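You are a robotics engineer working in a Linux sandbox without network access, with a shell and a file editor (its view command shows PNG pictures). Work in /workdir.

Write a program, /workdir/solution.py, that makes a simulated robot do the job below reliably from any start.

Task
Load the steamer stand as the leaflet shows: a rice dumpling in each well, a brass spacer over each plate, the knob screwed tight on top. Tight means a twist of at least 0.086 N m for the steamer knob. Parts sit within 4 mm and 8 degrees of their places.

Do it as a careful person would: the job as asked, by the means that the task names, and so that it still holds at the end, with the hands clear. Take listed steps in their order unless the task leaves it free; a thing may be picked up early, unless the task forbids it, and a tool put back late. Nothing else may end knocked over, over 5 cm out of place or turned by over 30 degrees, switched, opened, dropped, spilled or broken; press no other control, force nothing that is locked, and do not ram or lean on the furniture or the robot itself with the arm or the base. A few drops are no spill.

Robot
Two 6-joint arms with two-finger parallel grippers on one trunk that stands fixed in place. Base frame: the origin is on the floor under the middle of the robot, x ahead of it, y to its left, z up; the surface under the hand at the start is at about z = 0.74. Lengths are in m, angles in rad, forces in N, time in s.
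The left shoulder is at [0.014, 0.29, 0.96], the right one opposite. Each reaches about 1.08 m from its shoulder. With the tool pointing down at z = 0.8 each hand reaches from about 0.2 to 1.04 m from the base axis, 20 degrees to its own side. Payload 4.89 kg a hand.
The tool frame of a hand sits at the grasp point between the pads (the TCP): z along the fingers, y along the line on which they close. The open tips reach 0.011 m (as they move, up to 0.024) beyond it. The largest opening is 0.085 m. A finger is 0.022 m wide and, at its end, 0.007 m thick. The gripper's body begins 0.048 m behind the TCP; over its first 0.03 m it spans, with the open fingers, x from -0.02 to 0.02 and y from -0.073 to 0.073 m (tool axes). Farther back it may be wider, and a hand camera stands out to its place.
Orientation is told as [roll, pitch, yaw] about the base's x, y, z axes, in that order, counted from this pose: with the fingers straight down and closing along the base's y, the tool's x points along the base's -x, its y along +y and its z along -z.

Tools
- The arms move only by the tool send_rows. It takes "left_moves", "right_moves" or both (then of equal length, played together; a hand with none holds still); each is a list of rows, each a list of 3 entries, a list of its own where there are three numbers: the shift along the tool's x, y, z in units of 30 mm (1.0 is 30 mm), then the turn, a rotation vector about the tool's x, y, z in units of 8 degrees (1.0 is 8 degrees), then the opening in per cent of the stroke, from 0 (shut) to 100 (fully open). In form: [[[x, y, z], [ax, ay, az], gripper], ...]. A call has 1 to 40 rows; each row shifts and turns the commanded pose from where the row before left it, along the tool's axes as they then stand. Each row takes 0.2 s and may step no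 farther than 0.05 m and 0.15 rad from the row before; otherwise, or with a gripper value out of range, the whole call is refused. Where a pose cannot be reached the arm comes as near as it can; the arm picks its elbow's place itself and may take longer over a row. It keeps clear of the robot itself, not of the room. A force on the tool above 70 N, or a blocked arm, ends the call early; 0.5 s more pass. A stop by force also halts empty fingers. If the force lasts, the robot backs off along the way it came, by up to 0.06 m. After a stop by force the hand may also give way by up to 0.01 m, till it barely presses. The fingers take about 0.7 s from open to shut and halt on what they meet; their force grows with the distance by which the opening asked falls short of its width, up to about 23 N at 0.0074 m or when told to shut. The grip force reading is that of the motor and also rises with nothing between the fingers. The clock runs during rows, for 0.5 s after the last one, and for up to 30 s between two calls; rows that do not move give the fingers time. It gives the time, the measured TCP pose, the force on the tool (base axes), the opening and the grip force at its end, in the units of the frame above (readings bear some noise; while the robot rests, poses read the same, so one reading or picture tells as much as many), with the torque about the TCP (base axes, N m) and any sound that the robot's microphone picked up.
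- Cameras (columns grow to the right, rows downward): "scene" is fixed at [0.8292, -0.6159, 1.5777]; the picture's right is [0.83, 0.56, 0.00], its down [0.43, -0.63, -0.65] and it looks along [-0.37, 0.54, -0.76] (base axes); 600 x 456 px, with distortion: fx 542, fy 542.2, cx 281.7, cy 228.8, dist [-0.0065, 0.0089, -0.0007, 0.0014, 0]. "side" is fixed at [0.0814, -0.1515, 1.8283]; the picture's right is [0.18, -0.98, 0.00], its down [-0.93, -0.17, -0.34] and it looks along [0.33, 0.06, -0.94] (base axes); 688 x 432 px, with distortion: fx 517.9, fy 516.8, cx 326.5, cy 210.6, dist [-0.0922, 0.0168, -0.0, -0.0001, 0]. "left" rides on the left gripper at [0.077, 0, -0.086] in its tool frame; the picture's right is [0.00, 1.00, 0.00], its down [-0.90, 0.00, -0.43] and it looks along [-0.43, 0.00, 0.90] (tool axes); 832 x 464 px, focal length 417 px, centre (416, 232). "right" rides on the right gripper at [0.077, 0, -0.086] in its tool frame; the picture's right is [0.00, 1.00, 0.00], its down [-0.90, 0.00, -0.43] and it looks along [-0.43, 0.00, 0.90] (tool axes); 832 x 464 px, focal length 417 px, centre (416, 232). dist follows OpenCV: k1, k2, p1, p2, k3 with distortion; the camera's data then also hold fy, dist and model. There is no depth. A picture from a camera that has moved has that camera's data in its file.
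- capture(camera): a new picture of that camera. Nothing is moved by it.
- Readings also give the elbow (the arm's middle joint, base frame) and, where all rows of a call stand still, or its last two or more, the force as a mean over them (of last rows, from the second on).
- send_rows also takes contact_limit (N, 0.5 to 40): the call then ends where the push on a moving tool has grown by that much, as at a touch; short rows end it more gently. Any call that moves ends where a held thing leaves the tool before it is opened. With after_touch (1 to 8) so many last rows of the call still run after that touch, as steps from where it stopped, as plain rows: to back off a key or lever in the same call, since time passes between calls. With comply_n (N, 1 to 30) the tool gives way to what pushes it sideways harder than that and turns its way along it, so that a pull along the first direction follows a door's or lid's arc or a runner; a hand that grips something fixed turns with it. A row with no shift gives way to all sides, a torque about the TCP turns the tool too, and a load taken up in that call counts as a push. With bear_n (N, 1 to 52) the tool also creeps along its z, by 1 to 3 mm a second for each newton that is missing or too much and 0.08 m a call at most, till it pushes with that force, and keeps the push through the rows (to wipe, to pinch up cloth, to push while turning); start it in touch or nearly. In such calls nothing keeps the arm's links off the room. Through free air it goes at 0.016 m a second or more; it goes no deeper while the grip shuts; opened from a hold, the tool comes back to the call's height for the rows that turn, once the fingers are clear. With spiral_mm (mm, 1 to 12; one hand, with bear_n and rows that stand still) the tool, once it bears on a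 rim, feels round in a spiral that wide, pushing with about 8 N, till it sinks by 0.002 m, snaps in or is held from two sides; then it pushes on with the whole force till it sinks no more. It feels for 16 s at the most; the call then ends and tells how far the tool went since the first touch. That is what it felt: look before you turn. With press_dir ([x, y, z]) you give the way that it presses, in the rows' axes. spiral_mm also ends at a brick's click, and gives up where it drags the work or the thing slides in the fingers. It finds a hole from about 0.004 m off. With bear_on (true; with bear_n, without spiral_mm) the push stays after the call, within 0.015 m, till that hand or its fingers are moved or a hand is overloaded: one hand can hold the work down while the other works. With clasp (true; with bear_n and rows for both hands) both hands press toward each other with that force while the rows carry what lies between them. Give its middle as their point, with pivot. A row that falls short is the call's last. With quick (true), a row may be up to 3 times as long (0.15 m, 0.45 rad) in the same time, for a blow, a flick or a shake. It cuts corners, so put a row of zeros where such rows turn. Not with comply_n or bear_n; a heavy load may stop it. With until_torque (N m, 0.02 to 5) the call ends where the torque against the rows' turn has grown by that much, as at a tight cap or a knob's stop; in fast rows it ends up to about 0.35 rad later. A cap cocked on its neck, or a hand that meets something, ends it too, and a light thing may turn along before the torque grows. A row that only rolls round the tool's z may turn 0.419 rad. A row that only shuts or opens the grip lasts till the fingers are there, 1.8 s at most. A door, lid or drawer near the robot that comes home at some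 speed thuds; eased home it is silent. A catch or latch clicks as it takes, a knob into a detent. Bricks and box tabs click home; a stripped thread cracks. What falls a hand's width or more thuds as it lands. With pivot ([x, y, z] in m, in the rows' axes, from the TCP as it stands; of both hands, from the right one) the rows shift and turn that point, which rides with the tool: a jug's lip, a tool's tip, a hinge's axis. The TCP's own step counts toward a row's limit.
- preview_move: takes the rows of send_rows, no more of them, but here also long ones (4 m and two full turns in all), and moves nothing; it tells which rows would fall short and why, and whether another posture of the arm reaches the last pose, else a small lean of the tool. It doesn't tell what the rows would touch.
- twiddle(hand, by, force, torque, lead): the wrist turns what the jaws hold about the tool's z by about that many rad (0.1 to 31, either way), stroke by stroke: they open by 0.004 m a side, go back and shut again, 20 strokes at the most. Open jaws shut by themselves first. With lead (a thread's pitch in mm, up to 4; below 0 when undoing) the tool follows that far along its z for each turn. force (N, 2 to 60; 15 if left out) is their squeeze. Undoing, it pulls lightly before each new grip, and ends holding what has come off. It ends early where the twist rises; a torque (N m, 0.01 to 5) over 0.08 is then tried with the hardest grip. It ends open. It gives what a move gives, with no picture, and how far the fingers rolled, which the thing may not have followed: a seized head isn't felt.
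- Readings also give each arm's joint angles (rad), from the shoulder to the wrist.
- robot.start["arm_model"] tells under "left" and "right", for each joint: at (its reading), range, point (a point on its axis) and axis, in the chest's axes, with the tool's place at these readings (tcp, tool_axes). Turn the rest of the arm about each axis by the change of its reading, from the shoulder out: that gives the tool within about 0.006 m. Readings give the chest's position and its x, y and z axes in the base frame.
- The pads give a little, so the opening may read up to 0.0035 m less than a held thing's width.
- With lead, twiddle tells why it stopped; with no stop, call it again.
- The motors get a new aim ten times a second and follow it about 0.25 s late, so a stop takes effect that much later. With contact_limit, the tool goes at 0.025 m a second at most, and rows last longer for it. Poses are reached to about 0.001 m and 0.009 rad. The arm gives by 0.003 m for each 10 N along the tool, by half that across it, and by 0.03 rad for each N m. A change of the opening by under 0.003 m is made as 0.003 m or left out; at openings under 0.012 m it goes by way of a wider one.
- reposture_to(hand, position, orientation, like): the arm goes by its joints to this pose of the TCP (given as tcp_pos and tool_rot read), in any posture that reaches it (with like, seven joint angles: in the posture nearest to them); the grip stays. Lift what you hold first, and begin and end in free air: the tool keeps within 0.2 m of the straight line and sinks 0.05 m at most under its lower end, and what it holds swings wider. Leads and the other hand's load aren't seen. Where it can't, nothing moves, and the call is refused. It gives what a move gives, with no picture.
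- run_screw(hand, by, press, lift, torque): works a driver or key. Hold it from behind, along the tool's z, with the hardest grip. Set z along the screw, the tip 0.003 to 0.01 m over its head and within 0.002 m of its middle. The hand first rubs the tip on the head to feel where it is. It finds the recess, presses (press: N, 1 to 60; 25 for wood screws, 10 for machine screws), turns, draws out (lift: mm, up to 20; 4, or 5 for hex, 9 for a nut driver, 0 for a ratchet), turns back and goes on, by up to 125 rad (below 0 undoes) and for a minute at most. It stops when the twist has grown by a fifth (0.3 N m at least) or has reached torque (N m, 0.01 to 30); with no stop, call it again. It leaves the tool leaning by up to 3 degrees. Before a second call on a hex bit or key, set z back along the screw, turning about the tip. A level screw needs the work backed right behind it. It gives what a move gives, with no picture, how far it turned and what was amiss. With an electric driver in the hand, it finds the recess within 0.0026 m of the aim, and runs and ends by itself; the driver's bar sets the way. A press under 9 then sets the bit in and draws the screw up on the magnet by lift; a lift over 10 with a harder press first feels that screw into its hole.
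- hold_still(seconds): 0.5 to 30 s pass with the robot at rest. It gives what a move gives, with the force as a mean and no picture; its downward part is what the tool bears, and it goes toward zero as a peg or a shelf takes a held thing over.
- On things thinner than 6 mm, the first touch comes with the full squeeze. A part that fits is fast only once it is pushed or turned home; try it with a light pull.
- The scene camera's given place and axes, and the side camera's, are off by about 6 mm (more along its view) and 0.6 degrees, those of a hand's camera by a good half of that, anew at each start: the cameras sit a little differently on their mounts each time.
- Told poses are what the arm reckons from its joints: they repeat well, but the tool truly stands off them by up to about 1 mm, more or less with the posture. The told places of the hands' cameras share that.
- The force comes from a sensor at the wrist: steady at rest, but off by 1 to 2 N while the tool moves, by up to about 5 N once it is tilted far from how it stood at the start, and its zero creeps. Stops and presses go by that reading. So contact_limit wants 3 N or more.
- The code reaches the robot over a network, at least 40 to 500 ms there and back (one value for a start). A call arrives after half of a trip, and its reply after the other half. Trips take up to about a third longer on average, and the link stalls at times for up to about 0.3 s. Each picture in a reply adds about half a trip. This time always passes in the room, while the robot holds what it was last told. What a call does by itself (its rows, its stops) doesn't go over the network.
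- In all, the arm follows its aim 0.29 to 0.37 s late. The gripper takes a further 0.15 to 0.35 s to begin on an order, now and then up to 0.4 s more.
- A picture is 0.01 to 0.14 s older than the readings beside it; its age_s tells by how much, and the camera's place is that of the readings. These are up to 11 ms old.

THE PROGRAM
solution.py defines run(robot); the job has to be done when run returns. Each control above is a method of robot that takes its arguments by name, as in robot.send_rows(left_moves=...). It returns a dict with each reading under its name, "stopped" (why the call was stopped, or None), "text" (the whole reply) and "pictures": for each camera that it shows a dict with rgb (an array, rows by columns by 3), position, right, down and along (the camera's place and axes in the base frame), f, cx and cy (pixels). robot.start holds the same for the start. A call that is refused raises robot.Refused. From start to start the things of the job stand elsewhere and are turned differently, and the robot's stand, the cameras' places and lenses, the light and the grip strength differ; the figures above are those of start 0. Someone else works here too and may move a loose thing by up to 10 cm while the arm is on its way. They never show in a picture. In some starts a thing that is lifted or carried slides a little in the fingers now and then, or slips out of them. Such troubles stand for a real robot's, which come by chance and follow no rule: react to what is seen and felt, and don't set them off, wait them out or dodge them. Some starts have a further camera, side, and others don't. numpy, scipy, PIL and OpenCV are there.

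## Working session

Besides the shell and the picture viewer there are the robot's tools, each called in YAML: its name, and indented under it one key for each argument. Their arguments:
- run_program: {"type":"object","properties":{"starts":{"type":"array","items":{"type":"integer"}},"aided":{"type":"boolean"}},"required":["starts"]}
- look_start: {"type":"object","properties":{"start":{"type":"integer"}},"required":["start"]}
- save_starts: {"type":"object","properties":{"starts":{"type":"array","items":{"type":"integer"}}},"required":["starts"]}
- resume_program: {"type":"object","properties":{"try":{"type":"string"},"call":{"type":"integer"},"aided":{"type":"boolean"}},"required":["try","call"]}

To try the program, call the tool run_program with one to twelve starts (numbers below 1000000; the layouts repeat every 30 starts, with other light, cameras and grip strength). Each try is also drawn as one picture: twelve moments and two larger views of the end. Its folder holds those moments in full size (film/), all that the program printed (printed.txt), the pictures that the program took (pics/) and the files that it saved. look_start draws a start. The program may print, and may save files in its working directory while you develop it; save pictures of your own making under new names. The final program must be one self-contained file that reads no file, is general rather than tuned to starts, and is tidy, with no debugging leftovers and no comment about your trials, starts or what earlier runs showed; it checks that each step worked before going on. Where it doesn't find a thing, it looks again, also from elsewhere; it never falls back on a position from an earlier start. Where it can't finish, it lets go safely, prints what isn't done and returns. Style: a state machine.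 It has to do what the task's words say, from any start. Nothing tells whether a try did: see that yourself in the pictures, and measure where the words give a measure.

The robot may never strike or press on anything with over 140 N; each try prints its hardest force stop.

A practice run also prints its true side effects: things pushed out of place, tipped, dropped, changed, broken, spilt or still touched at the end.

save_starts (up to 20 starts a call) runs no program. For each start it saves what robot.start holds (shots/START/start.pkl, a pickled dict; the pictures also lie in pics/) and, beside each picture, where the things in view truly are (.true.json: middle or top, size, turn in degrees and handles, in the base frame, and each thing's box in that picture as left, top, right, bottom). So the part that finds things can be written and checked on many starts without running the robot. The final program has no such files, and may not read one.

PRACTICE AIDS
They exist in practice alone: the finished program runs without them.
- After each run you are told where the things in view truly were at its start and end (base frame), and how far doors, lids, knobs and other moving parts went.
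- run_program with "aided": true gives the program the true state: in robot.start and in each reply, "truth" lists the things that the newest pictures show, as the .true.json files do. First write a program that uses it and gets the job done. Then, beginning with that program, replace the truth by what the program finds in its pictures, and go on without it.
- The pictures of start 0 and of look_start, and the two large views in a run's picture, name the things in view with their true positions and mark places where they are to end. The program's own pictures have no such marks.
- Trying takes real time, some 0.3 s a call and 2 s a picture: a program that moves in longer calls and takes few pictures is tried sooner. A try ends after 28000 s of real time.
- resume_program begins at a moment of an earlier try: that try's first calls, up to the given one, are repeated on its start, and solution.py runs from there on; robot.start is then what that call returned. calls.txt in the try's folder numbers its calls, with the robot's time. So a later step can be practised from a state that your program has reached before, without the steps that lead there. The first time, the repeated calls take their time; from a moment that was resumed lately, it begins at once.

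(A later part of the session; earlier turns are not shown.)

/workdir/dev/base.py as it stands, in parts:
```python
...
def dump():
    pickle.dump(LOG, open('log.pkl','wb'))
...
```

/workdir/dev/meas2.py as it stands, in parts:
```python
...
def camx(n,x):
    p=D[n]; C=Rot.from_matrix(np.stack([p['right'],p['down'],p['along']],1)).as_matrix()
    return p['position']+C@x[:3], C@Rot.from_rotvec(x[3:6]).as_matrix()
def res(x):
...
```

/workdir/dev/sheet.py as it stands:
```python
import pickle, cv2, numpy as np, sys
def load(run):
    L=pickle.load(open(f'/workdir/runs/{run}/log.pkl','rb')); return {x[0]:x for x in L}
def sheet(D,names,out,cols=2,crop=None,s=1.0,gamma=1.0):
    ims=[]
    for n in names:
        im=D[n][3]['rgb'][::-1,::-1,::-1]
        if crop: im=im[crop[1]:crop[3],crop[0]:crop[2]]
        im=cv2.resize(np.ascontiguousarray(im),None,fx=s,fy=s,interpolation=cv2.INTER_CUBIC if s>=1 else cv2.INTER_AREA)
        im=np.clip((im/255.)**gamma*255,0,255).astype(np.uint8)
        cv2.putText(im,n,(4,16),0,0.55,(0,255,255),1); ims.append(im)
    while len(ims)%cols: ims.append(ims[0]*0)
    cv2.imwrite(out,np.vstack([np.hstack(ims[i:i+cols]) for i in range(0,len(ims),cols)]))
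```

View /workdir/view/a.png

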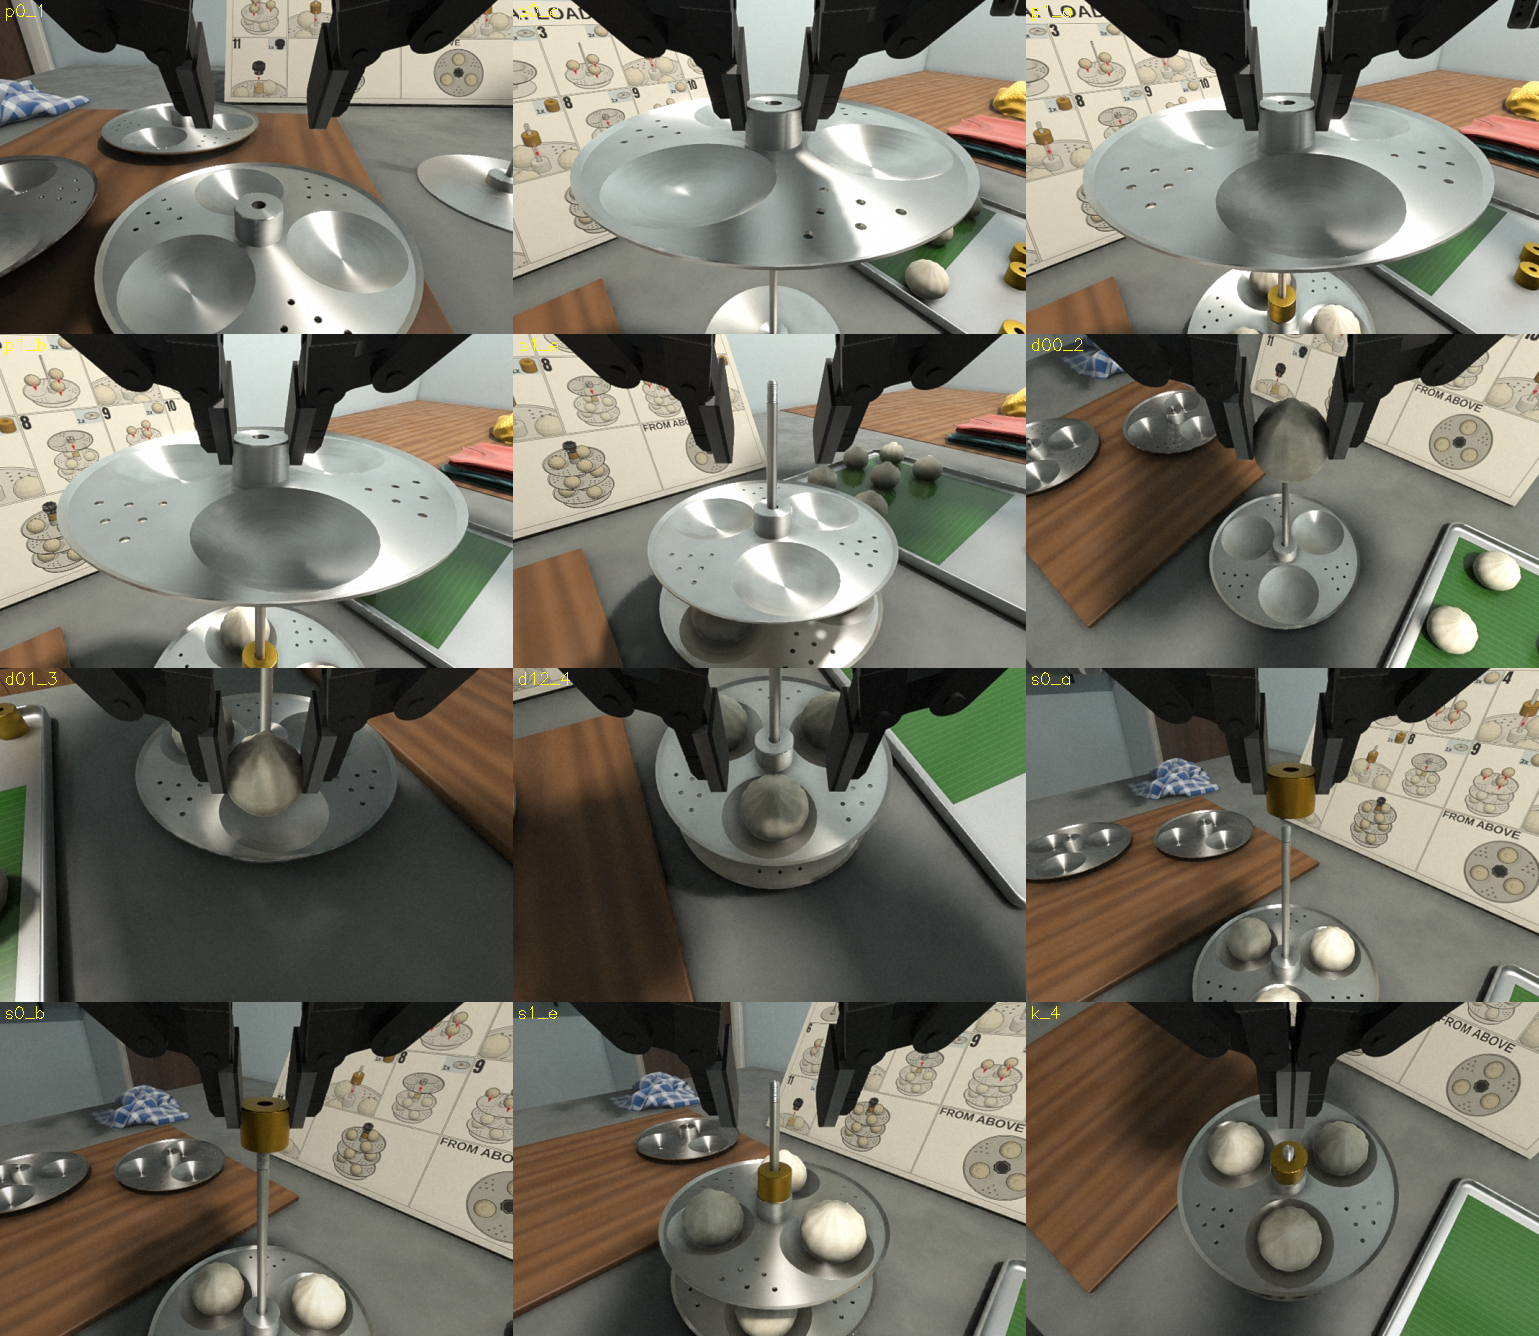

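```bash
mkdir -p /workdir/src; cd /workdir; cat > src/a_geom.py <<'E'
"""Loads a steamer stand: three plates with a dumpling in each well, a spacer over each plate, the knob on top.

The left hand fetches the plates and the right hand everything else. Parts are found by fitting their
outlines to pictures of the hand cameras. Lengths are in metres; yaw and tilt are in degrees.
"""
import math
from dataclasses import dataclass, field
from functools import cached_property

import cv2
import numpy as np
from scipy.spatial.transform import Rotation

TABLE = 0.740
UP = np.array([0.0, 0.0, 1.0])


# ---------------------------------------------------------------- geometry

def unit(v):
    return v / (np.linalg.norm(v, axis=-1, keepdims=True) + 1e-12)


def turn(vector):
    return Rotation.from_rotvec(vector).as_matrix()


def turn_of(matrix):
    return Rotation.from_matrix(matrix).as_rotvec()


def about_z(yaw):
    return turn(UP * math.radians(yaw))


def heading(yaw):
    return about_z(yaw)[:, 0]


def bearing(v):
    return math.degrees(math.atan2(v[1], v[0]))


def wrap(angle, period=360.0):
    return (angle + period / 2) % period - period / 2


def apart(a, b):
    """Distance as seen from above."""
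    return math.hypot(a[0] - b[0], a[1] - b[1])


def at_height(point, z):
    return np.array([point[0], point[1], z])


def skew(v):
    return np.cross(np.eye(3), v)


def swing(a, b):
    """The least rotation that takes the direction a to b."""
    axis = np.cross(a, b)
    return turn(unit(axis) * math.atan2(np.linalg.norm(axis), a @ b))


@dataclass
class Pose:
    pos: np.ndarray
    rot: np.ndarray = field(default_factory=lambda: np.eye(3))

    def __matmul__(self, other):
        return Pose(self.place(other.pos), self.rot @ other.rot)

    def inverse(self):
        return Pose(-self.pos @ self.rot, self.rot.T)

    def place(self, points):
        return points @ self.rot.T + self.pos

    def local(self, points):
        return (points - self.pos) @ self.rot

    def shifted(self, shift):
        return Pose(self.pos + shift, self.rot)

    def stepped(self, step):
        """The pose after a shift (step[:3]) and a turn (step[3:]) in the base's axes."""
        return Pose(self.pos + step[:3], turn(step[3:]) @ self.rot)

    def step_from(self, other):
        return np.r_[self.pos - other.pos, turn_of(self.rot @ other.rot.T)]

    @property
    def yaw(self):
        return bearing(self.rot[:, 0])

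    @property
    def lean(self):
        return math.degrees(math.acos(np.clip(self.rot[2, 2], -1, 1)))


E
cat > src/b_shapes.py <<'E'
# ---------------------------------------------------------------- the parts' shapes

def circle(radius, z, count, centre=(0.0, 0.0)):
    a = np.linspace(0, 2 * math.pi, count, endpoint=False)
    return np.c_[centre[0] + radius * np.cos(a), centre[1] + radius * np.sin(a), np.full(count, z)]


def lathe(profile, count=48):
    """Points on the body of revolution with this list of (radius, height)."""
    return np.vstack([circle(radius, z, count) for radius, z in profile])


@dataclass
class Shape:
    """What a part shows to a camera; its origin is the middle of its foot."""
    name: str
    radius: float
    height: float
    bodies: list = field(default_factory=list)     # convex point sets, each with the number of outline points
    creases: list = field(default_factory=list)    # closed lines
    spots: np.ndarray = field(default_factory=lambda: np.zeros((0, 3)))
    yaws: tuple = (0,)                              # the turns that look different
    slack: float = 0.0004                           # how far a true outline may stray from this one

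    def contours(self, eye):
        """Points and directions of the edges that are seen from eye, all in the part's own axes."""
        points = [line for line in self.creases]
        ways = [np.roll(line, -1, 0) - np.roll(line, 1, 0) for line in self.creases]
        for body, count in self.bodies:
            rays = (body - eye) @ swing(UP, unit(body.mean(0) - eye))
            flat = (rays[:, :2] / rays[:, 2:]).astype(np.float32)
            hull = cv2.convexHull(flat, returnPoints=False).ravel()
            hull = np.r_[hull, hull[0]]
            run = np.r_[0, np.cumsum(np.linalg.norm(np.diff(flat[hull], axis=0), axis=1))]
            marks = (np.arange(count) + 0.5) / count * run[-1]
            side = np.searchsorted(run, marks) - 1
            share = ((marks - run[side]) / (run[side + 1] - run[side]))[:, None]
            first, second = body[hull[side]], body[hull[side + 1]]
            points.append(first + share * (second - first))
            ways.append(second - first)
        return np.vstack(points), unit(np.vstack(ways))


WELL_OFFSET = 0.0425
WELLS = np.array([WELL_OFFSET * heading(120 * k) + 0.0025 * UP for k in range(3)])
STEAM_HOLES = np.array([radius * heading(60 + 120 * k + side) + 0.012 * UP for k in range(3) for radius, side in
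                        [(0.041, 0), (0.052, -7), (0.052, 7), (0.063, -11), (0.063, 0), (0.063, 11)]])
DUMPLING_PROFILE = [(0.009, 0.0), (0.0135, 0.003), (0.017, 0.008), (0.0182, 0.014), (0.017, 0.020),
                    (0.0135, 0.025), (0.008, 0.030), (0.001, 0.035)]

PLATE = Shape("plate", 0.075, 0.028,
              bodies=[(lathe([(0.075, 0.0145)], 120), 90), (lathe([(0.012, 0.012), (0.012, 0.028)]), 20)],
              creases=[circle(0.028, 0.012, 20, well) for well in WELLS] + [circle(0.0034, 0.028, 8)],
              spots=STEAM_HOLES, yaws=tuple(range(0, 120, 3)))
DUMPLING = Shape("dumpling", 0.0185, 0.035, bodies=[(lathe(DUMPLING_PROFILE), 64)], slack=0.0008)
SPACER = Shape("spacer", 0.011, 0.018, bodies=[(lathe([(0.011, 0.0), (0.011, 0.018)]), 48)],
               creases=[circle(0.0034, 0.018, 12)])
KNOB = Shape("knob", 0.016, 0.028, bodies=[(lathe([(0.0153, 0.014), (0.0153, 0.027)]), 64)], slack=0.0012)
STAND = Shape("stand", 0.060, 0.159,
              bodies=[(lathe([(0.060, 0.001)], 96), 80), (lathe([(0.0127, 0.004), (0.0127, 0.012)]), 16),
                      (lathe([(0.003, 0.012), (0.003, 0.158)], 24), 50)])


E
cat > src/c_vision.py <<'E'
# ---------------------------------------------------------------- pictures

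BINS = 12    # classes of edge direction


class View:
    """One picture of a hand camera. mount corrects the camera's told place and axes (a shift and a turn)."""

    def __init__(self, picture, mount):
        self.rgb = picture["rgb"].astype(np.float32)
        axes = Rotation.from_matrix(np.stack([picture[k] for k in ("right", "down", "along")], 1)).as_matrix()
        self.told = Pose(np.array(picture["position"], float), axes)
        self.mount = mount.copy()
        self.camera = self.told @ Pose(mount[:3], turn(mount[3:]))
        self.f = float(picture["f"])
        self.centre = np.array([picture["cx"], picture["cy"]], float) - 0.5
        self.clear = np.zeros(self.rgb.shape[:2], np.uint8)
        self.clear[4:-4, 4:-4] = 1

    def project(self, points):
        rays = self.camera.local(points)
        return rays[..., :2] / np.maximum(rays[..., 2:], 0.01) * self.f + self.centre

    def on_level(self, pixels, z):
        """Where the rays through these pixels meet the level z."""
        flat = (np.asarray(pixels, float) - self.centre) / self.f
        rays = np.concatenate([flat, np.ones(flat.shape[:-1] + (1,))], -1) @ self.camera.rot.T
        return self.camera.pos + rays * (z - self.camera.pos[2]) / np.minimum(rays[..., 2:], -0.05)

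    def pixel_size(self, point):
        return max(self.camera.local(point)[2], 0.05) / self.f

    def hide(self, points, margin=5):
        """Leaves the outline of a convex thing out of all measurements."""
        hull = cv2.convexHull(np.round(np.clip(self.project(points), -4000, 4000)).astype(np.int32))
        cv2.fillConvexPoly(self.clear, hull, 0)
        cv2.polylines(self.clear, [hull], True, 0, 2 * margin)

    def index(self, pixels):
        """Flat indices of pixels; those outside the picture land on its hidden border."""
        rows, columns = self.clear.shape
        return (np.clip(pixels[..., 1] + 0.5, 0, rows - 1).astype(np.int32) * columns
                + np.clip(pixels[..., 0] + 0.5, 0, columns - 1).astype(np.int32))

    def sees(self, pixels):
        return self.clear.ravel()[self.index(pixels)] > 0

    @staticmethod
    def sample(image, pixels):
        grid = np.ascontiguousarray(pixels, np.float32).reshape(len(pixels), -1, 2)
        values = cv2.remap(image, grid, None, cv2.INTER_LINEAR, borderMode=cv2.BORDER_REPLICATE)
        return values.reshape(pixels.shape[:-1] + image.shape[2:])

    @cached_property
    def smooth(self):
        return cv2.GaussianBlur(self.rgb, (0, 0), 0.9)

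    @cached_property
    def grey(self):
        return self.smooth.mean(2)

    @cached_property
    def slopes(self):
        return [cv2.Sobel(self.smooth, cv2.CV_32F, *order, scale=1 / (8 * math.sqrt(3))) for order in ((1, 0), (0, 1))]

    @cached_property
    def level(self):
        return cv2.GaussianBlur(self.grey, (0, 0), 4) + 25

    @cached_property
    def edge_maps(self):
        """For each direction, how near each pixel lies to an edge whose normal has that direction (0 to 1)."""
        gx, gy = self.slopes
        xx, yy, xy = (gx * gx).sum(2), (gy * gy).sum(2), (gx * gy).sum(2)
        angle = 0.5 * np.arctan2(2 * xy, xx - yy)
        strength = np.sqrt(np.hypot(xx - yy, 2 * xy))
        grid = np.dstack(np.meshgrid(*[np.arange(n, dtype=np.float32) for n in strength.shape[::-1]]))
        across = np.dstack([np.cos(angle), np.sin(angle)])
        crest = (strength >= self.sample(strength, grid + across)) & (strength >= self.sample(strength, grid - across))
        weight = np.clip((strength / self.level - 0.008) / 0.022, 0, 1) * crest * self.clear
        maps = []
        for k in range(BINS):
            facing = np.clip((np.cos(2 * (angle - k * math.pi / BINS)) - 0.6) / 0.25, 0, 1)
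            near = cv2.dilate((weight * facing).astype(np.float32), np.ones((3, 3), np.uint8))
            maps.append(cv2.GaussianBlur(near, (0, 0), 1.0).ravel())
        return np.array(maps)

    @cached_property
    def spot_strength(self):
        """How much darker each pixel is than its ring of neighbours."""
        best = np.zeros_like(self.grey)
        for size in (1.0, 2.2):
            image = cv2.GaussianBlur(np.log(self.grey + 25), (0, 0), size)
            xx, yy, xy = (cv2.Sobel(image, cv2.CV_32F, *order, scale=0.25) for order in ((2, 0), (0, 2), (1, 1)))
            best = np.maximum(best, ((xx + yy) / 2 - np.hypot((xx - yy) / 2, xy)) * (size ** 2 + 1.5))
        return best

    @cached_property
    def spot_map(self):
        near = cv2.dilate(np.clip((self.spot_strength - 0.008) / 0.025, 0, 1), np.ones((3, 3), np.uint8))
        return cv2.GaussianBlur(near, (0, 0), 1.2).ravel()

    def edges_of(self, shape, pose):
        """The shape's edge points in the base frame, their pixels and their normals in the picture."""
        points, ways = shape.contours(pose.local(self.camera.pos))
        points = pose.place(points)
        pixels = self.project(points)
        along = unit(self.project(points + 0.0005 * ways @ pose.rot.T) - pixels)
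        return points, pixels, np.c_[along[:, 1], -along[:, 0]]

    def find_edges(self, pixels, normals, reach):
        """How far along each normal the likeliest edge lies, and how much it is to be trusted."""
        steps = np.arange(-reach - 0.5, reach + 0.51, 0.5)
        line = pixels[:, None] + steps[None, :, None] * normals[:, None]
        aside = np.c_[-normals[:, 1], normals[:, 0]][:, None]
        gx, gy = (sum(self.sample(s, line + k * aside) for k in (-1.5, 0, 1.5)) / 3 for s in self.slopes)
        nx, ny = normals[:, 0, None, None], normals[:, 1, None, None]
        across, along = np.linalg.norm(gx * nx + gy * ny, axis=2), np.linalg.norm(gy * nx - gx * ny, axis=2)
        crest = (across[:, 1:-1] >= across[:, :-2]) & (across[:, 1:-1] > across[:, 2:])
        crest &= (across > 1.5 * along)[:, 1:-1] & self.sees(line)[:, 1:-1]
        merit = crest * across[:, 1:-1] * np.exp(-(steps[1:-1] / reach) ** 2)
        rows, best = np.arange(len(pixels)), merit.argmax(1) + 1
        before, peak, after = (across[rows, best + k] for k in (-1, 0, 1))
        offset = steps[best] + np.clip(0.25 * (after - before) / (2 * peak - before - after + 1e-6), -0.25, 0.25)
        trust = np.clip((peak / self.sample(self.level, pixels) - 0.005) / 0.02, 0, 1)
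        return offset, trust * (merit.max(1) > 0)

    def find_spots(self, pixels, reach):
        """The shift from each pixel to the nearest dark spot, and how much it is to be trusted."""
        steps = np.arange(-math.ceil(reach), math.ceil(reach) + 1)
        grid = np.dstack(np.meshgrid(steps, steps)).reshape(-1, 2)
        around = np.round(pixels)[:, None] + grid
        strength = self.sample(self.spot_strength, around)
        peak = around[np.arange(len(pixels)), (strength * np.exp(-(grid ** 2).sum(1) / (2 * reach) ** 2)).argmax(1)]
        patch = np.dstack(np.meshgrid([-2, -1, 0, 1, 2], [-2, -1, 0, 1, 2])).reshape(-1, 2)
        values = self.sample(self.spot_strength, peak[:, None] + patch)
        mass = np.maximum(values - 0.4 * values[:, 12:13], 0) + 1e-9
        shift = peak + mass @ patch / mass.sum(1, keepdims=True) - pixels
        return shift, np.clip((values[:, 12] - 0.008) / 0.02, 0, 1) * self.sees(pixels)

    def motion(self, points, origin):
        """How the points' pixels move with a shift of the part and a turn about its origin (n x 2 x 6)."""
        rays = self.camera.local(points)
        slope = np.zeros((len(points), 2, 3))
        slope[:, 0, 0] = slope[:, 1, 1] = 1
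        slope[:, :, 2] = -rays[:, :2] / rays[:, 2:]
        slope = slope * (self.f / rays[:, 2, None, None]) @ self.camera.rot.T
        return np.concatenate([slope, np.cross((points - origin)[:, None], slope)], 2)


@dataclass
class Sighting:
    """A shape fitted to one view. info and pull are the normal equations of a further step from pose."""
    shape: Shape
    view: View
    pose: Pose
    info: np.ndarray
    pull: np.ndarray
    match: float     # share of the visible edge points that lie on an edge
    shown: float     # share of the edge points that are visible
    spots: int       # steam holes found in their places


def doubt(across, height, lean=0.2, yaw=30.0):
    """Standard deviations of a pose, as a step in the base's axes."""
    return np.r_[across, across, height, np.radians([lean, lean, yaw])]


def fit(shape, view, guess, spread, reaches=(5, 3, 2, 2)):
    """Draws the shape onto the edges and spots near guess; spread tells how far guess is in doubt."""
    pose, stiffness = guess, np.diag(1 / spread ** 2)
    play = shape.slack / view.pixel_size(guess.pos)
    for reach in reaches:
        points, pixels, normals = view.edges_of(shape, pose)
        visible = view.sees(pixels)
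        miss, trust = view.find_edges(pixels, normals, reach + round(play / 2))
        trust = trust * visible
        rows = np.einsum("ni,nij->nj", normals, view.motion(points, pose.pos))
        edges = len(rows)
        if len(shape.spots):
            points = pose.place(shape.spots)
            shift, spot_trust = view.find_spots(view.project(points), reach)
            rows = np.vstack([rows, view.motion(points, pose.pos).reshape(-1, 6)])
            miss, trust = np.r_[miss, shift.ravel()], np.r_[trust, 4 * np.repeat(spot_trust, 2)]
        scale = max(0.3 * reach, 0.6 * play)
        step = np.zeros(6)
        for _ in range(6):
            weight = trust / (1 + ((miss - rows @ step) / scale) ** 2) / scale ** 2
            info = rows.T @ (rows * weight[:, None])
            step = np.linalg.solve(info + stiffness, rows.T @ (weight * miss) - stiffness @ pose.step_from(guess))
        pose, miss = pose.stepped(step), miss - rows @ step
    hit = (np.abs(miss) < max(1.2, play)) & (trust > 0.25)
    return Sighting(shape, view, pose, info, rows.T @ (weight * miss), hit[:edges].sum() / max(visible.sum(), 10),
                    visible.mean(), int(hit[edges:].reshape(-1, 2).all(1).sum()))


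def rate(shape, view, pose, shifts):
    """For each level shift of the pose, how well the shape's edges and spots agree with the picture (0 to 1)."""
    points, _, normals = view.edges_of(shape, pose)
    facing = np.round(np.arctan2(normals[:, 1], normals[:, 0]) * BINS / math.pi).astype(int) % BINS
    index = view.index(view.project(points + shifts[:, None]))
    visible = view.clear.ravel()[index]
    total, count = (view.edge_maps[facing, index] * visible).sum(1), visible.sum(1)
    if len(shape.spots):
        index = view.index(view.project(pose.place(shape.spots) + shifts[:, None]))
        visible = view.clear.ravel()[index]
        total, count = total + 8 * (view.spot_map[index] * visible).sum(1), count + 8 * visible.sum(1)
    return total / (count + 0.1 * len(points) + 5)


def level_grid(reach, step):
    line = np.arange(-round(reach / step), round(reach / step) + 1) * step
    return np.dstack(np.meshgrid(line, line, 0.0)).reshape(-1, 3)


def search(shape, view, guess, spread, reach, yaws=None):
    """Fits the shape where it agrees best within reach of guess, at any of the turns in yaws."""
    shifts = level_grid(reach, 2 * view.pixel_size(guess.pos))
    tries = [Pose(guess.pos, guess.rot @ about_z(yaw)) for yaw in yaws or shape.yaws]
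    rates = np.array([rate(shape, view, pose, shifts) for pose in tries])
    which, where = np.unravel_index(rates.argmax(), rates.shape)
    return fit(shape, view, tries[which].shifted(shifts[where]), spread)


E
cat > dev/lib.py <<'E'
import sys, pickle, glob, time, types
sys.path.insert(0,'/workdir/dev')
import numpy as np
np.set_printoptions(precision=2,suppress=True,linewidth=170)
_src=''.join(open(f).read() for f in sorted(glob.glob('/workdir/src/*.py')))
exec(compile(_src,'solution','exec'))
from sheet import load
def draw(view, items, crop=None, s=2, gamma=0.8, label=''):
    im=np.clip((view.rgb[:,:,::-1]/255.)**gamma*255,0,255).astype(np.uint8)
    im=im.copy(); edge=cv2.morphologyEx(view.clear,cv2.MORPH_GRADIENT,np.ones((2,2),np.uint8))>0; im[edge]=(255,128,0)
    im=cv2.resize(im,None,fx=s,fy=s,interpolation=cv2.INTER_CUBIC)
    for shape,pose in items:
        _,px,_=view.edges_of(shape,pose)
        for u in px: cv2.circle(im,tuple(np.round(np.clip((u+.5)*s-.5,-9999,9999)).astype(int).tolist()),1,(0,0,255),-1)
        for u in view.project(pose.place(shape.spots)): cv2.circle(im,tuple(np.round(np.clip((u+.5)*s-.5,-9999,9999)).astype(int).tolist()),int(4*s),(0,255,0),1)
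    if crop is not None:
        cx,cy,w,h=crop; im=cv2.getRectSubPix(im,(int(w*s),int(h*s)),(float(int(cx*s)),float(int(cy*s))))
    im=np.ascontiguousarray(im[::-1,::-1]); cv2.putText(im,label,(4,14),0,0.45,(0,255,255),1)
    return im
def tile(ims,out,cols):
    ims=list(ims)
    while len(ims)%cols: ims.append(ims[0]*0)
    cv2.imwrite(out,np.vstack([np.hstack(ims[i:i+cols]) for i in range(0,len(ims),cols)]))
def truths(rec,name): return [t for t in rec[4] if t['name']==name]
def tpose(t,h): return Pose(np.array(t['centre'])-UP*h/2, about_z(t['yaw']+90))
E
cat > /tmp/a.py <<'E'
exec(open('/workdir/dev/lib.py').read())
ims=[]; acc=[]
for st in (3,5,11,13,23,29):
    D=load(f'009_start{st}')
    for i in (0,1,2):
        rec=D[f'cal{i}']; v=View(rec[3],np.zeros(6))
        t=min(truths(rec,'steamer plate'),key=lambda t:np.linalg.norm(v.project(np.array(t['centre']))-v.centre))
        t0=time.time(); s=search(PLATE,v,tpose(t,.028),doubt(.01,.006,2),0.008); dt=time.time()-t0
        pts=s.pose.place(STEAM_HOLES); sh,tr=v.find_spots(v.project(pts),5)
        px=v.project(pts)+sh
        # back-project on plate plane
        rays=np.c_[(px-v.centre)/v.f,np.ones(18)]@v.camera.rot.T@s.pose.rot; e=s.pose.local(v.camera.pos); q=e+rays*(0.012-e[2])/rays[:,2:]
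        acc.append(np.c_[np.hypot(q[:,0],q[:,1])*1000,wrap(np.degrees(np.arctan2(q[:,1],q[:,0]))-60,120)].reshape(3,6,2))
        print(st,i,(s.pose.pos-tpose(t,.028).pos)*1000,round(wrap(s.pose.yaw-t['yaw']-90,120),1),round(s.match,2),s.spots,round(dt,2))
        if st in(3,23): ims.append(draw(v,[(PLATE,s.pose)],(416,232,280,280),1.8))
print(np.median(np.vstack(acc),0))
tile(ims,'view/a.png',3)
E
python3 /tmp/a.py
```

```text
3 0 [ 1.25 -2.41 -0.78] 0.5 0.92 3 0.21
3 1 [ 3.15 -0.53 -0.25] 0.7 0.92 3 0.21
3 2 [-0.8  -1.59  0.2 ] 0.6 0.88 3 0.18
5 0 [-0.09  2.1   0.62] 0.1 0.92 3 0.17
5 1 [-1.71  0.78  0.6 ] 0.2 0.91 3 0.16
5 2 [1.44 1.68 0.9 ] 0.1 0.88 3 0.16
11 0 [-0.46  2.45 -4.22] 0.5 0.94 3 0.15
11 1 [-1.68  3.01 -4.08] 0.5 0.9 3 0.15
11 2 [ 2.02 -1.23 -4.26] 0.5 0.92 3 0.15
13 0 [2.12 1.14 2.73] -0.1 0.93 3 0.15
13 1 [-1.05  0.51  3.29] -0.1 0.94 3 0.16
13 2 [ 2.57 -0.72  3.4 ] -0.2 0.87 3 0.15
23 0 [-4.16  1.33 -8.59] -0.0 0.93 3 0.17
23 1 [-1.81 -4.05 -2.7 ] 0.2 0.47 4 0.15
23 2 [ 0.55  1.23 -9.4 ] 0.1 0.92 3 0.15
29 0 [-0.94  1.84  5.87] 0.4 0.96 3 0.16
29 1 [-2.42 -2.2   4.81] 0.5 0.95 3 0.16
29 2 [1.65 3.77 4.43] 0.5 0.89 3 0.17
[[ 43.99   0.  ]
 [ 53.99  -7.  ]
 [ 53.97   6.99]
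 [ 62.99 -13.02]
 [ 62.97  -0.02]
 [ 62.94  13.  ]]
```

View /workdir/view/a.png

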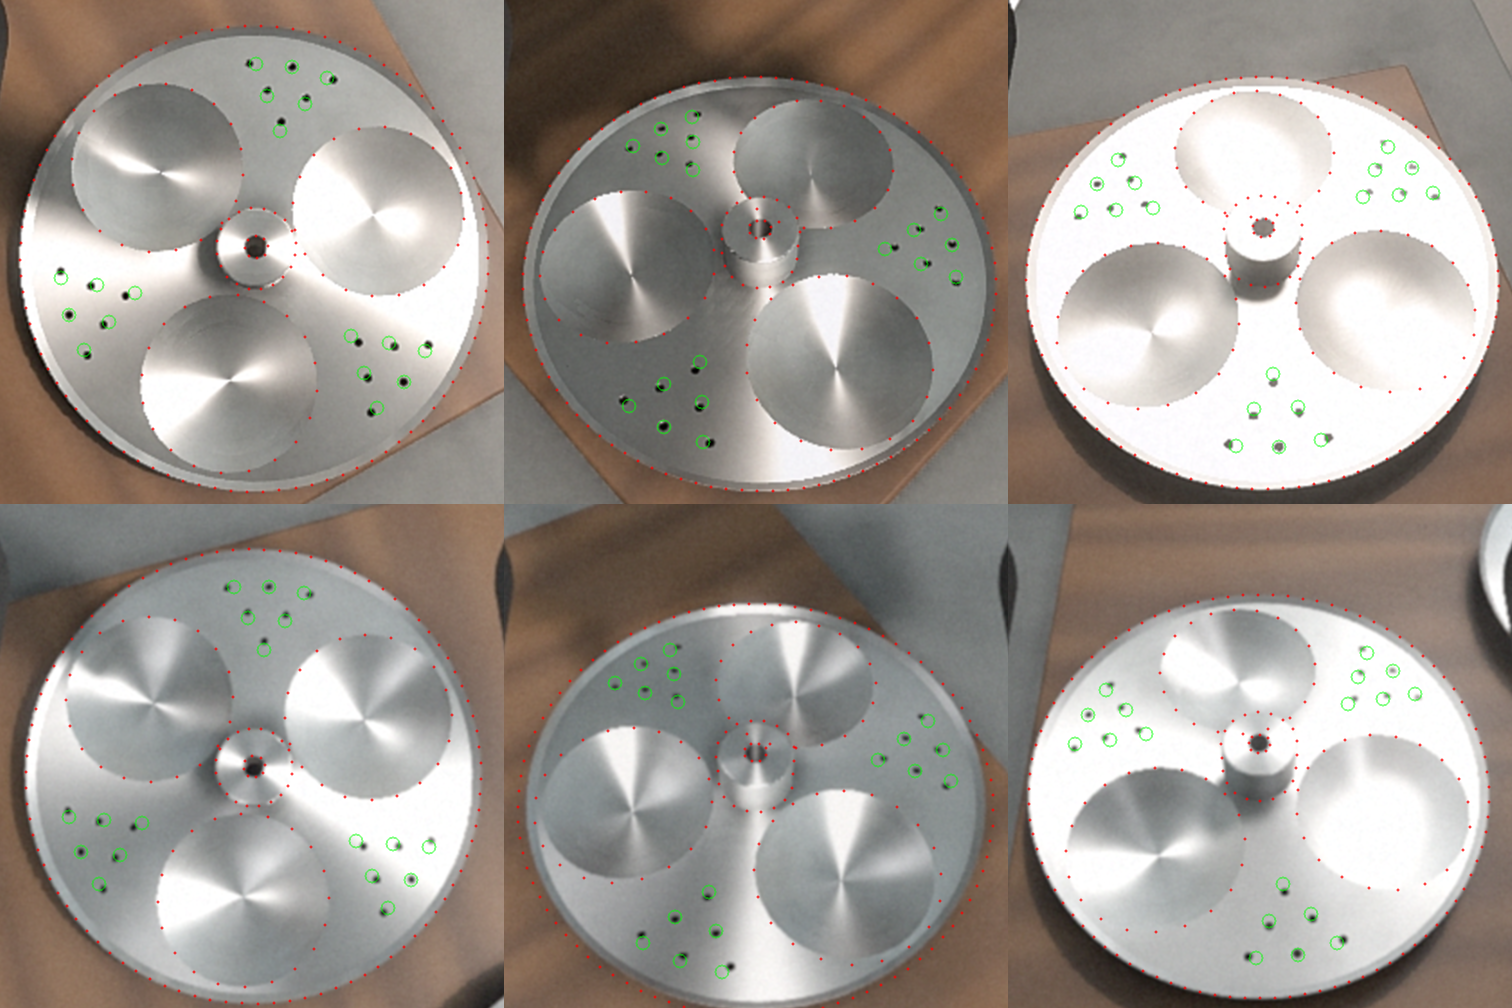

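```bash
cd /workdir; python3 - <<'E'
import re
p='src/b_shapes.py'; s=open(p).read()
s=s.replace("[(0.041, 0), (0.052, -7), (0.052, 7), (0.063, -11), (0.063, 0), (0.063, 11)]","[(0.044, 0), (0.054, -7), (0.054, 7), (0.063, -13), (0.063, 0), (0.063, 13)]")
open(p,'w').write(s)
p='src/c_vision.py'; s=open(p).read()
i=s.index('def search(')
s=s[:i]+'''def search(shape, view, guess, spread, reach, yaws=None):
    """Fits the shape where it agrees best within reach of guess, at any of the turns in yaws."""
    shifts = level_grid(reach, 2 * view.pixel_size(guess.pos))
    ray = guess.pos - view.camera.pos
    rises = [0.0] if spread[2] < 0.004 else [-spread[2], 0.0, spread[2]]
    tries = [Pose(guess.pos + ray * rise / min(ray[2], -0.1), guess.rot @ about_z(yaw))
             for yaw in yaws or shape.yaws for rise in rises]
    rates = np.array([rate(shape, view, pose, shifts) for pose in tries])
    which, where = np.unravel_index(rates.argmax(), rates.shape)
    return fit(shape, view, tries[which].shifted(shifts[where]), spread)


def fuse(sightings, guess, spread, mount_spread=1e-6):
    """The pose, and the camera's mount, that suit all the sightings best; also their worst disagreement (m)."""
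    mount = sightings[-1].view.mount
    info = np.diag(1 / np.r_[spread, np.broadcast_to(mount_spread, 6)] ** 2)
    pull, terms = np.zeros(12), []
    for s in sightings:
        ray, axes = s.pose.pos - s.view.camera.pos, s.view.camera.rot
        lever = np.block([[axes, -skew(ray) @ axes], [np.zeros((3, 3)), axes]])
        noise = lever @ np.diag([0.0002 ** 2] * 3 + [0.0008 ** 2] * 3) @ lever.T
        noise[:3, :3] += np.outer(ray, ray) * (0.4 * s.shape.slack / s.shape.radius) ** 2
        soften = np.linalg.inv(np.eye(6) + s.info @ noise)
        rows = np.hstack([np.eye(6), -lever])
        miss = s.pose.step_from(guess) + lever @ (mount - s.view.mount)
        info += rows.T @ soften @ s.info @ rows
        pull += rows.T @ soften @ (s.info @ miss + s.pull)
        terms.append((rows, miss, ray))
    step = np.linalg.solve(info, pull)
    worst = max(np.linalg.norm(np.cross((rows @ step - miss)[:3], unit(ray))) for rows, miss, ray in terms)
    return guess.stepped(step[:6]), mount + step[6:], worst


'''
open(p,'w').write(s)
E
cat > /tmp/a.py <<'E'
exec(open('/workdir/dev/lib.py').read())
print(skew(np.array([1.,2,3]))@np.array([0,0,1.]), np.cross([1.,2,3],[0,0,1.]))
M={}
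for st in (3,5,11,13,23,29):
    D=load(f'009_start{st}'); S=[]
    for i in (0,1,2,3):
        rec=D[f'cal{i}']; v=View(rec[3],np.zeros(6))
        t=min(truths(rec,'steamer plate'),key=lambda t:np.linalg.norm(v.project(np.array(t['centre']))-v.centre))
        S.append(search(PLATE,v,tpose(t,.028),doubt(.01,.006,2),0.008,yaws=(-3,0,3)))
    for zs in (0.01,0.0005):
        X,m,w=fuse(S,tpose(t,.028),doubt(.01,zs,2),np.r_[[.004]*3,[.008]*3])
        print(st,[(round(float(s.match),2),s.spots) for s in S],'err',(X.pos-tpose(t,.028).pos)*1000,round(X.lean,2),'m',m*1000,'worst',round(w*1000,2))
        if zs==0.01: M[st]=m
    m=M[st]
    out=[]
    for tag in ('cal0','cal1','cal2','cal3'):
        v=View(D[tag][3],m); s=fit(PLATE,v,X,doubt(.01,.01,2)); out.append((s.pose.pos-tpose(t,.028).pos)*1000)
    print('    ',*out)
    rec=D['board']; v=View(rec[3],m); out=[]
    for t in truths(rec,'steamer plate'):
        s=search(PLATE,v,tpose(t,.028),doubt(.01,.006,5),0.006,yaws=(-3,0,3)); print('     board',(s.pose.pos-tpose(t,.028).pos)*1000,round(s.pose.lean,1),t['tilt'],round(s.match,2),s.spots)
pickle.dump(M,open('dev/mounts.pkl','wb'))
E
python3 /tmp/a.py
```

```text
[ 2. -1.  0.] [ 2. -1.  0.]
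3 [(0.92, 18), (0.93, 18), (0.89, 18), (0.89, 18)] err [ 0.96 -0.69  0.52] 0.11 m [ 3.64 -0.55 -1.27  1.67 -8.18  4.77] worst 0.24
3 [(0.92, 18), (0.93, 18), (0.89, 18), (0.89, 18)] err [ 0.94 -0.7   0.23] 0.12 m [ 3.63 -0.71 -1.04  1.63 -8.17  4.79] worst 0.29
     [ 0.98 -0.53  0.31] [ 1.03 -0.64  0.34] [ 1.07 -0.49  0.77] [ 0.81 -0.8   0.7 ]
     board [ 0.87 -2.44  0.12] 10.1 10 0.91 18
     board [ 0.54 -0.23  0.87] 0.0 0 0.76 18
     board [ 0.68 -1.17  0.52] 0.3 0 0.83 18
5 [(0.92, 18), (0.91, 18), (0.88, 18), (0.85, 18)] err [0.06 0.71 0.63] 0.18 m [-1.06  0.56  0.34  0.11 -1.67 -2.79] worst 0.25
5 [(0.92, 18), (0.91, 18), (0.88, 18), (0.85, 18)] err [0.04 0.7  0.29] 0.18 m [-1.08  0.38  0.62  0.05 -1.65 -2.8 ] worst 0.32
     [0.13 0.53 0.23] [-0.02  0.65  0.57] [-0.05  0.86  0.77] [0.13 0.96 0.89]
     board [ 0.84  0.17 -0.01] 0.4 0 0.71 18
     board [0.61 0.17 1.27] 0.5 0 0.71 18
     board [0.49 0.15 0.29] 0.5 0 0.79 18
11 [(0.94, 18), (0.89, 18), (0.92, 18), (0.91, 18)] err [-0.33  0.28  0.9 ] 0.26 m [-1.82  1.88 -5.16  3.34 -2.04  4.4 ] worst 0.29
11 [(0.94, 18), (0.89, 18), (0.92, 18), (0.91, 18)] err [-0.37  0.26  0.41] 0.27 m [-1.85  1.61 -4.76  3.27 -2.01  4.39] worst 0.42
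     [-0.45  0.04  0.94] [-0.4   0.36  0.85] [-0.38  0.32  0.67] [-0.14  0.39  1.1 ]
     board [-0.95 -0.37 -0.14] 0.8 0 0.83 18
     board [-0.91  0.43  2.19] 1.0 0 0.67 18
     board [-0.57 -0.74  0.67] 0.1 0 0.77 18
13 [(0.93, 18), (0.93, 18), (0.87, 18), (0.86, 18)] err [ 0.53 -0.62  1.15] 0.17 m [-2.54 -1.53  1.77 -0.68  2.21  6.25] worst 0.18
13 [(0.93, 18), (0.93, 18), (0.87, 18), (0.86, 18)] err [ 0.48 -0.65  0.52] 0.17 m [-2.57 -1.87  2.28 -0.78  2.25  6.23] worst 0.33
     [ 0.52 -0.47  0.81] [ 0.58 -0.66  1.12] [ 0.58 -0.56  1.22] [ 0.3  -0.59  1.48]
     board [ 0.74 -0.78  0.65] 0.5 0 0.78 18
     board [ 0.44 -0.47  1.95] 0.5 0 0.73 18
     board [ 0.96 -1.27  1.29] 0.2 0 0.75 18
23 [(0.94, 18), (0.92, 18), (0.92, 18), (0.87, 18)] err [0.63 0.23 0.24] 0.18 m [ 0.55  4.93 -8.12 -2.4  -1.5   4.27] worst 0.17
23 [(0.94, 18), (0.92, 18), (0.92, 18), (0.87, 18)] err [0.63 0.23 0.11] 0.18 m [ 0.54  4.86 -8.01 -2.42 -1.49  4.27] worst 0.18
     [ 0.53  0.21 -0.09] [0.65 0.31 0.27] [0.77 0.4  0.36] [0.59 0.11 0.33]
     board [ 0.66  0.62 -0.55] 0.6 0 0.74 18
     board [-0.12  0.71  0.87] 0.2 0 0.7 18
     board [ 0.3  -0.2  -0.29] 0.5 0 0.72 18
29 [(0.96, 18), (0.95, 18), (0.87, 18), (0.91, 18)] err [0.42 0.3  0.93] 0.12 m [-0.27  1.5   4.95  0.85 -2.18  3.73] worst 0.13
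29 [(0.96, 18), (0.95, 18), (0.87, 18), (0.91, 18)] err [0.38 0.29 0.42] 0.12 m [-0.3   1.24  5.36  0.78 -2.17  3.77] worst 0.19
     [0.42 0.37 1.04] [0.45 0.24 1.13] [0.39 0.21 0.89] [0.41 0.35 0.79]
     board [ 0.88 -0.29  0.59] 0.4 0 0.8 18
     board [0.73 0.66 1.35] 0.5 0 0.83 18
     board [ 0.54 -0.27  0.79] 0.1 0 0.84 18
```

```bash
cd /workdir; cat >> src/b_shapes.py <<'E'
def box(x, y, z):
    return np.array([[i, j, k] for i in x for j in y for k in z], float)


def finger_parts(opening):
    """The two fingers and their links as convex point sets in the tool's axes."""
    inner = opening / 2
    tip = math.sqrt(0.057 ** 2 - (inner - 0.0055) ** 2) - 0.033
    pad = np.vstack([box((-0.011, 0.011), (inner, inner + 0.0075), (tip,)),
                     box((-0.011, 0.011), (inner, inner + 0.017), (tip - 0.0375,))])
    link = np.vstack([box((-0.0195, 0.0195), (inner, inner + 0.027), (tip - 0.040,)),
                      box((-0.0195, 0.0195), (0.0, 0.073), (-0.075,))])
    return [part * (1, side, 1) for part in (pad, link) for side in (1, -1)]


E
cat > /tmp/a.py <<'E'
exec(open('/workdir/dev/lib.py').read())
D=load('005_start0'); M=pickle.load(open('dev/mounts.pkl','rb'))
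def pl(tag,m,near=None,top=True):
    rec=D[tag]; v=View(rec[3],m)
    ts=[t for t in truths(rec,'steamer plate') if apart(t['centre'],near)<0.03]; t=max(ts,key=lambda t:t['centre'][2])
    return search(PLATE,v,tpose(t,.028),doubt(.01,.006,2),0.008,yaws=(-3,0,3)),t
S=[pl(t,np.zeros(6),(0.45,0.025)) for t in ('d00_2','d01_2','d02_2','s0_e','s0_a')]
X,mr,w=fuse([s for s,t in S],tpose(S[0][1],.028),doubt(.01,.002,1),np.r_[[.004]*3,[.008]*3]); print([(round(s.match,2),s.spots) for s,t in S],X.pos*1000,mr*1000,w*1000)
D3={x[0]:x for x in pickle.load(open('runs/003_start0/log.pkl','rb'))}
S=[search(PLATE,View(D3[t][3],np.zeros(6)),Pose(np.array([.372,.209,.748])),doubt(.01,.006,2),0.008) for t in ('plate0','plate1','plate2')]
X,ml,w=fuse(S,S[0].pose,doubt(.01,.002,1),np.r_[[.004]*3,[.008]*3]); print([(round(s.match,2),s.spots) for s in S],X.pos*1000,ml*1000,w*1000)
M['0left']=ml; M['0right']=mr; pickle.dump(M,open('dev/mounts.pkl','wb'))
CAM=Pose(np.array([0.077,0,-0.0866]),Rotation.from_matrix(np.array([[0,1,0],[-0.903,0,-0.429],[-0.429,0,0.903]]).T).as_matrix())
ims=[]
def add(rec,m):
    v=View(rec[3],m); H=v.told@CAM.inverse()
    for p in finger_parts(rec[2][rec[1]+'_gripper_width']): v.hide(H.place(p),1)
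    ims.append(draw(v,[],(416,360,700,210),1.1,0.5,rec[0]))
for t in ('p0_1','p0_a','p1_e'): add(D[t],ml)
for t in ('d00_1','d00_2','k_4'): add(D[t],mr)
add(load('009_start23')['cal0'],M[23]); add(load('009_start3')['cal3'],M[3])
tile(ims,'view/a.png',2)
E
python3 /tmp/a.py
```

```text
[(np.float64(0.86), 16), (np.float64(0.84), 18), (np.float64(0.84), 16), (np.float64(0.61), 13), (np.float64(0.78), 11)] [448.97  26.37 751.45] [ 1.7  -4.29 -4.75  0.04 10.66 -0.83] 0.726625156428808
[(np.float64(0.93), 18), (np.float64(0.87), 18), (np.float64(0.75), 18)] [372.64 207.06 748.56] [-0.26 -2.31 -2.45 -5.75  0.49  0.84] 0.2626600669410445
```

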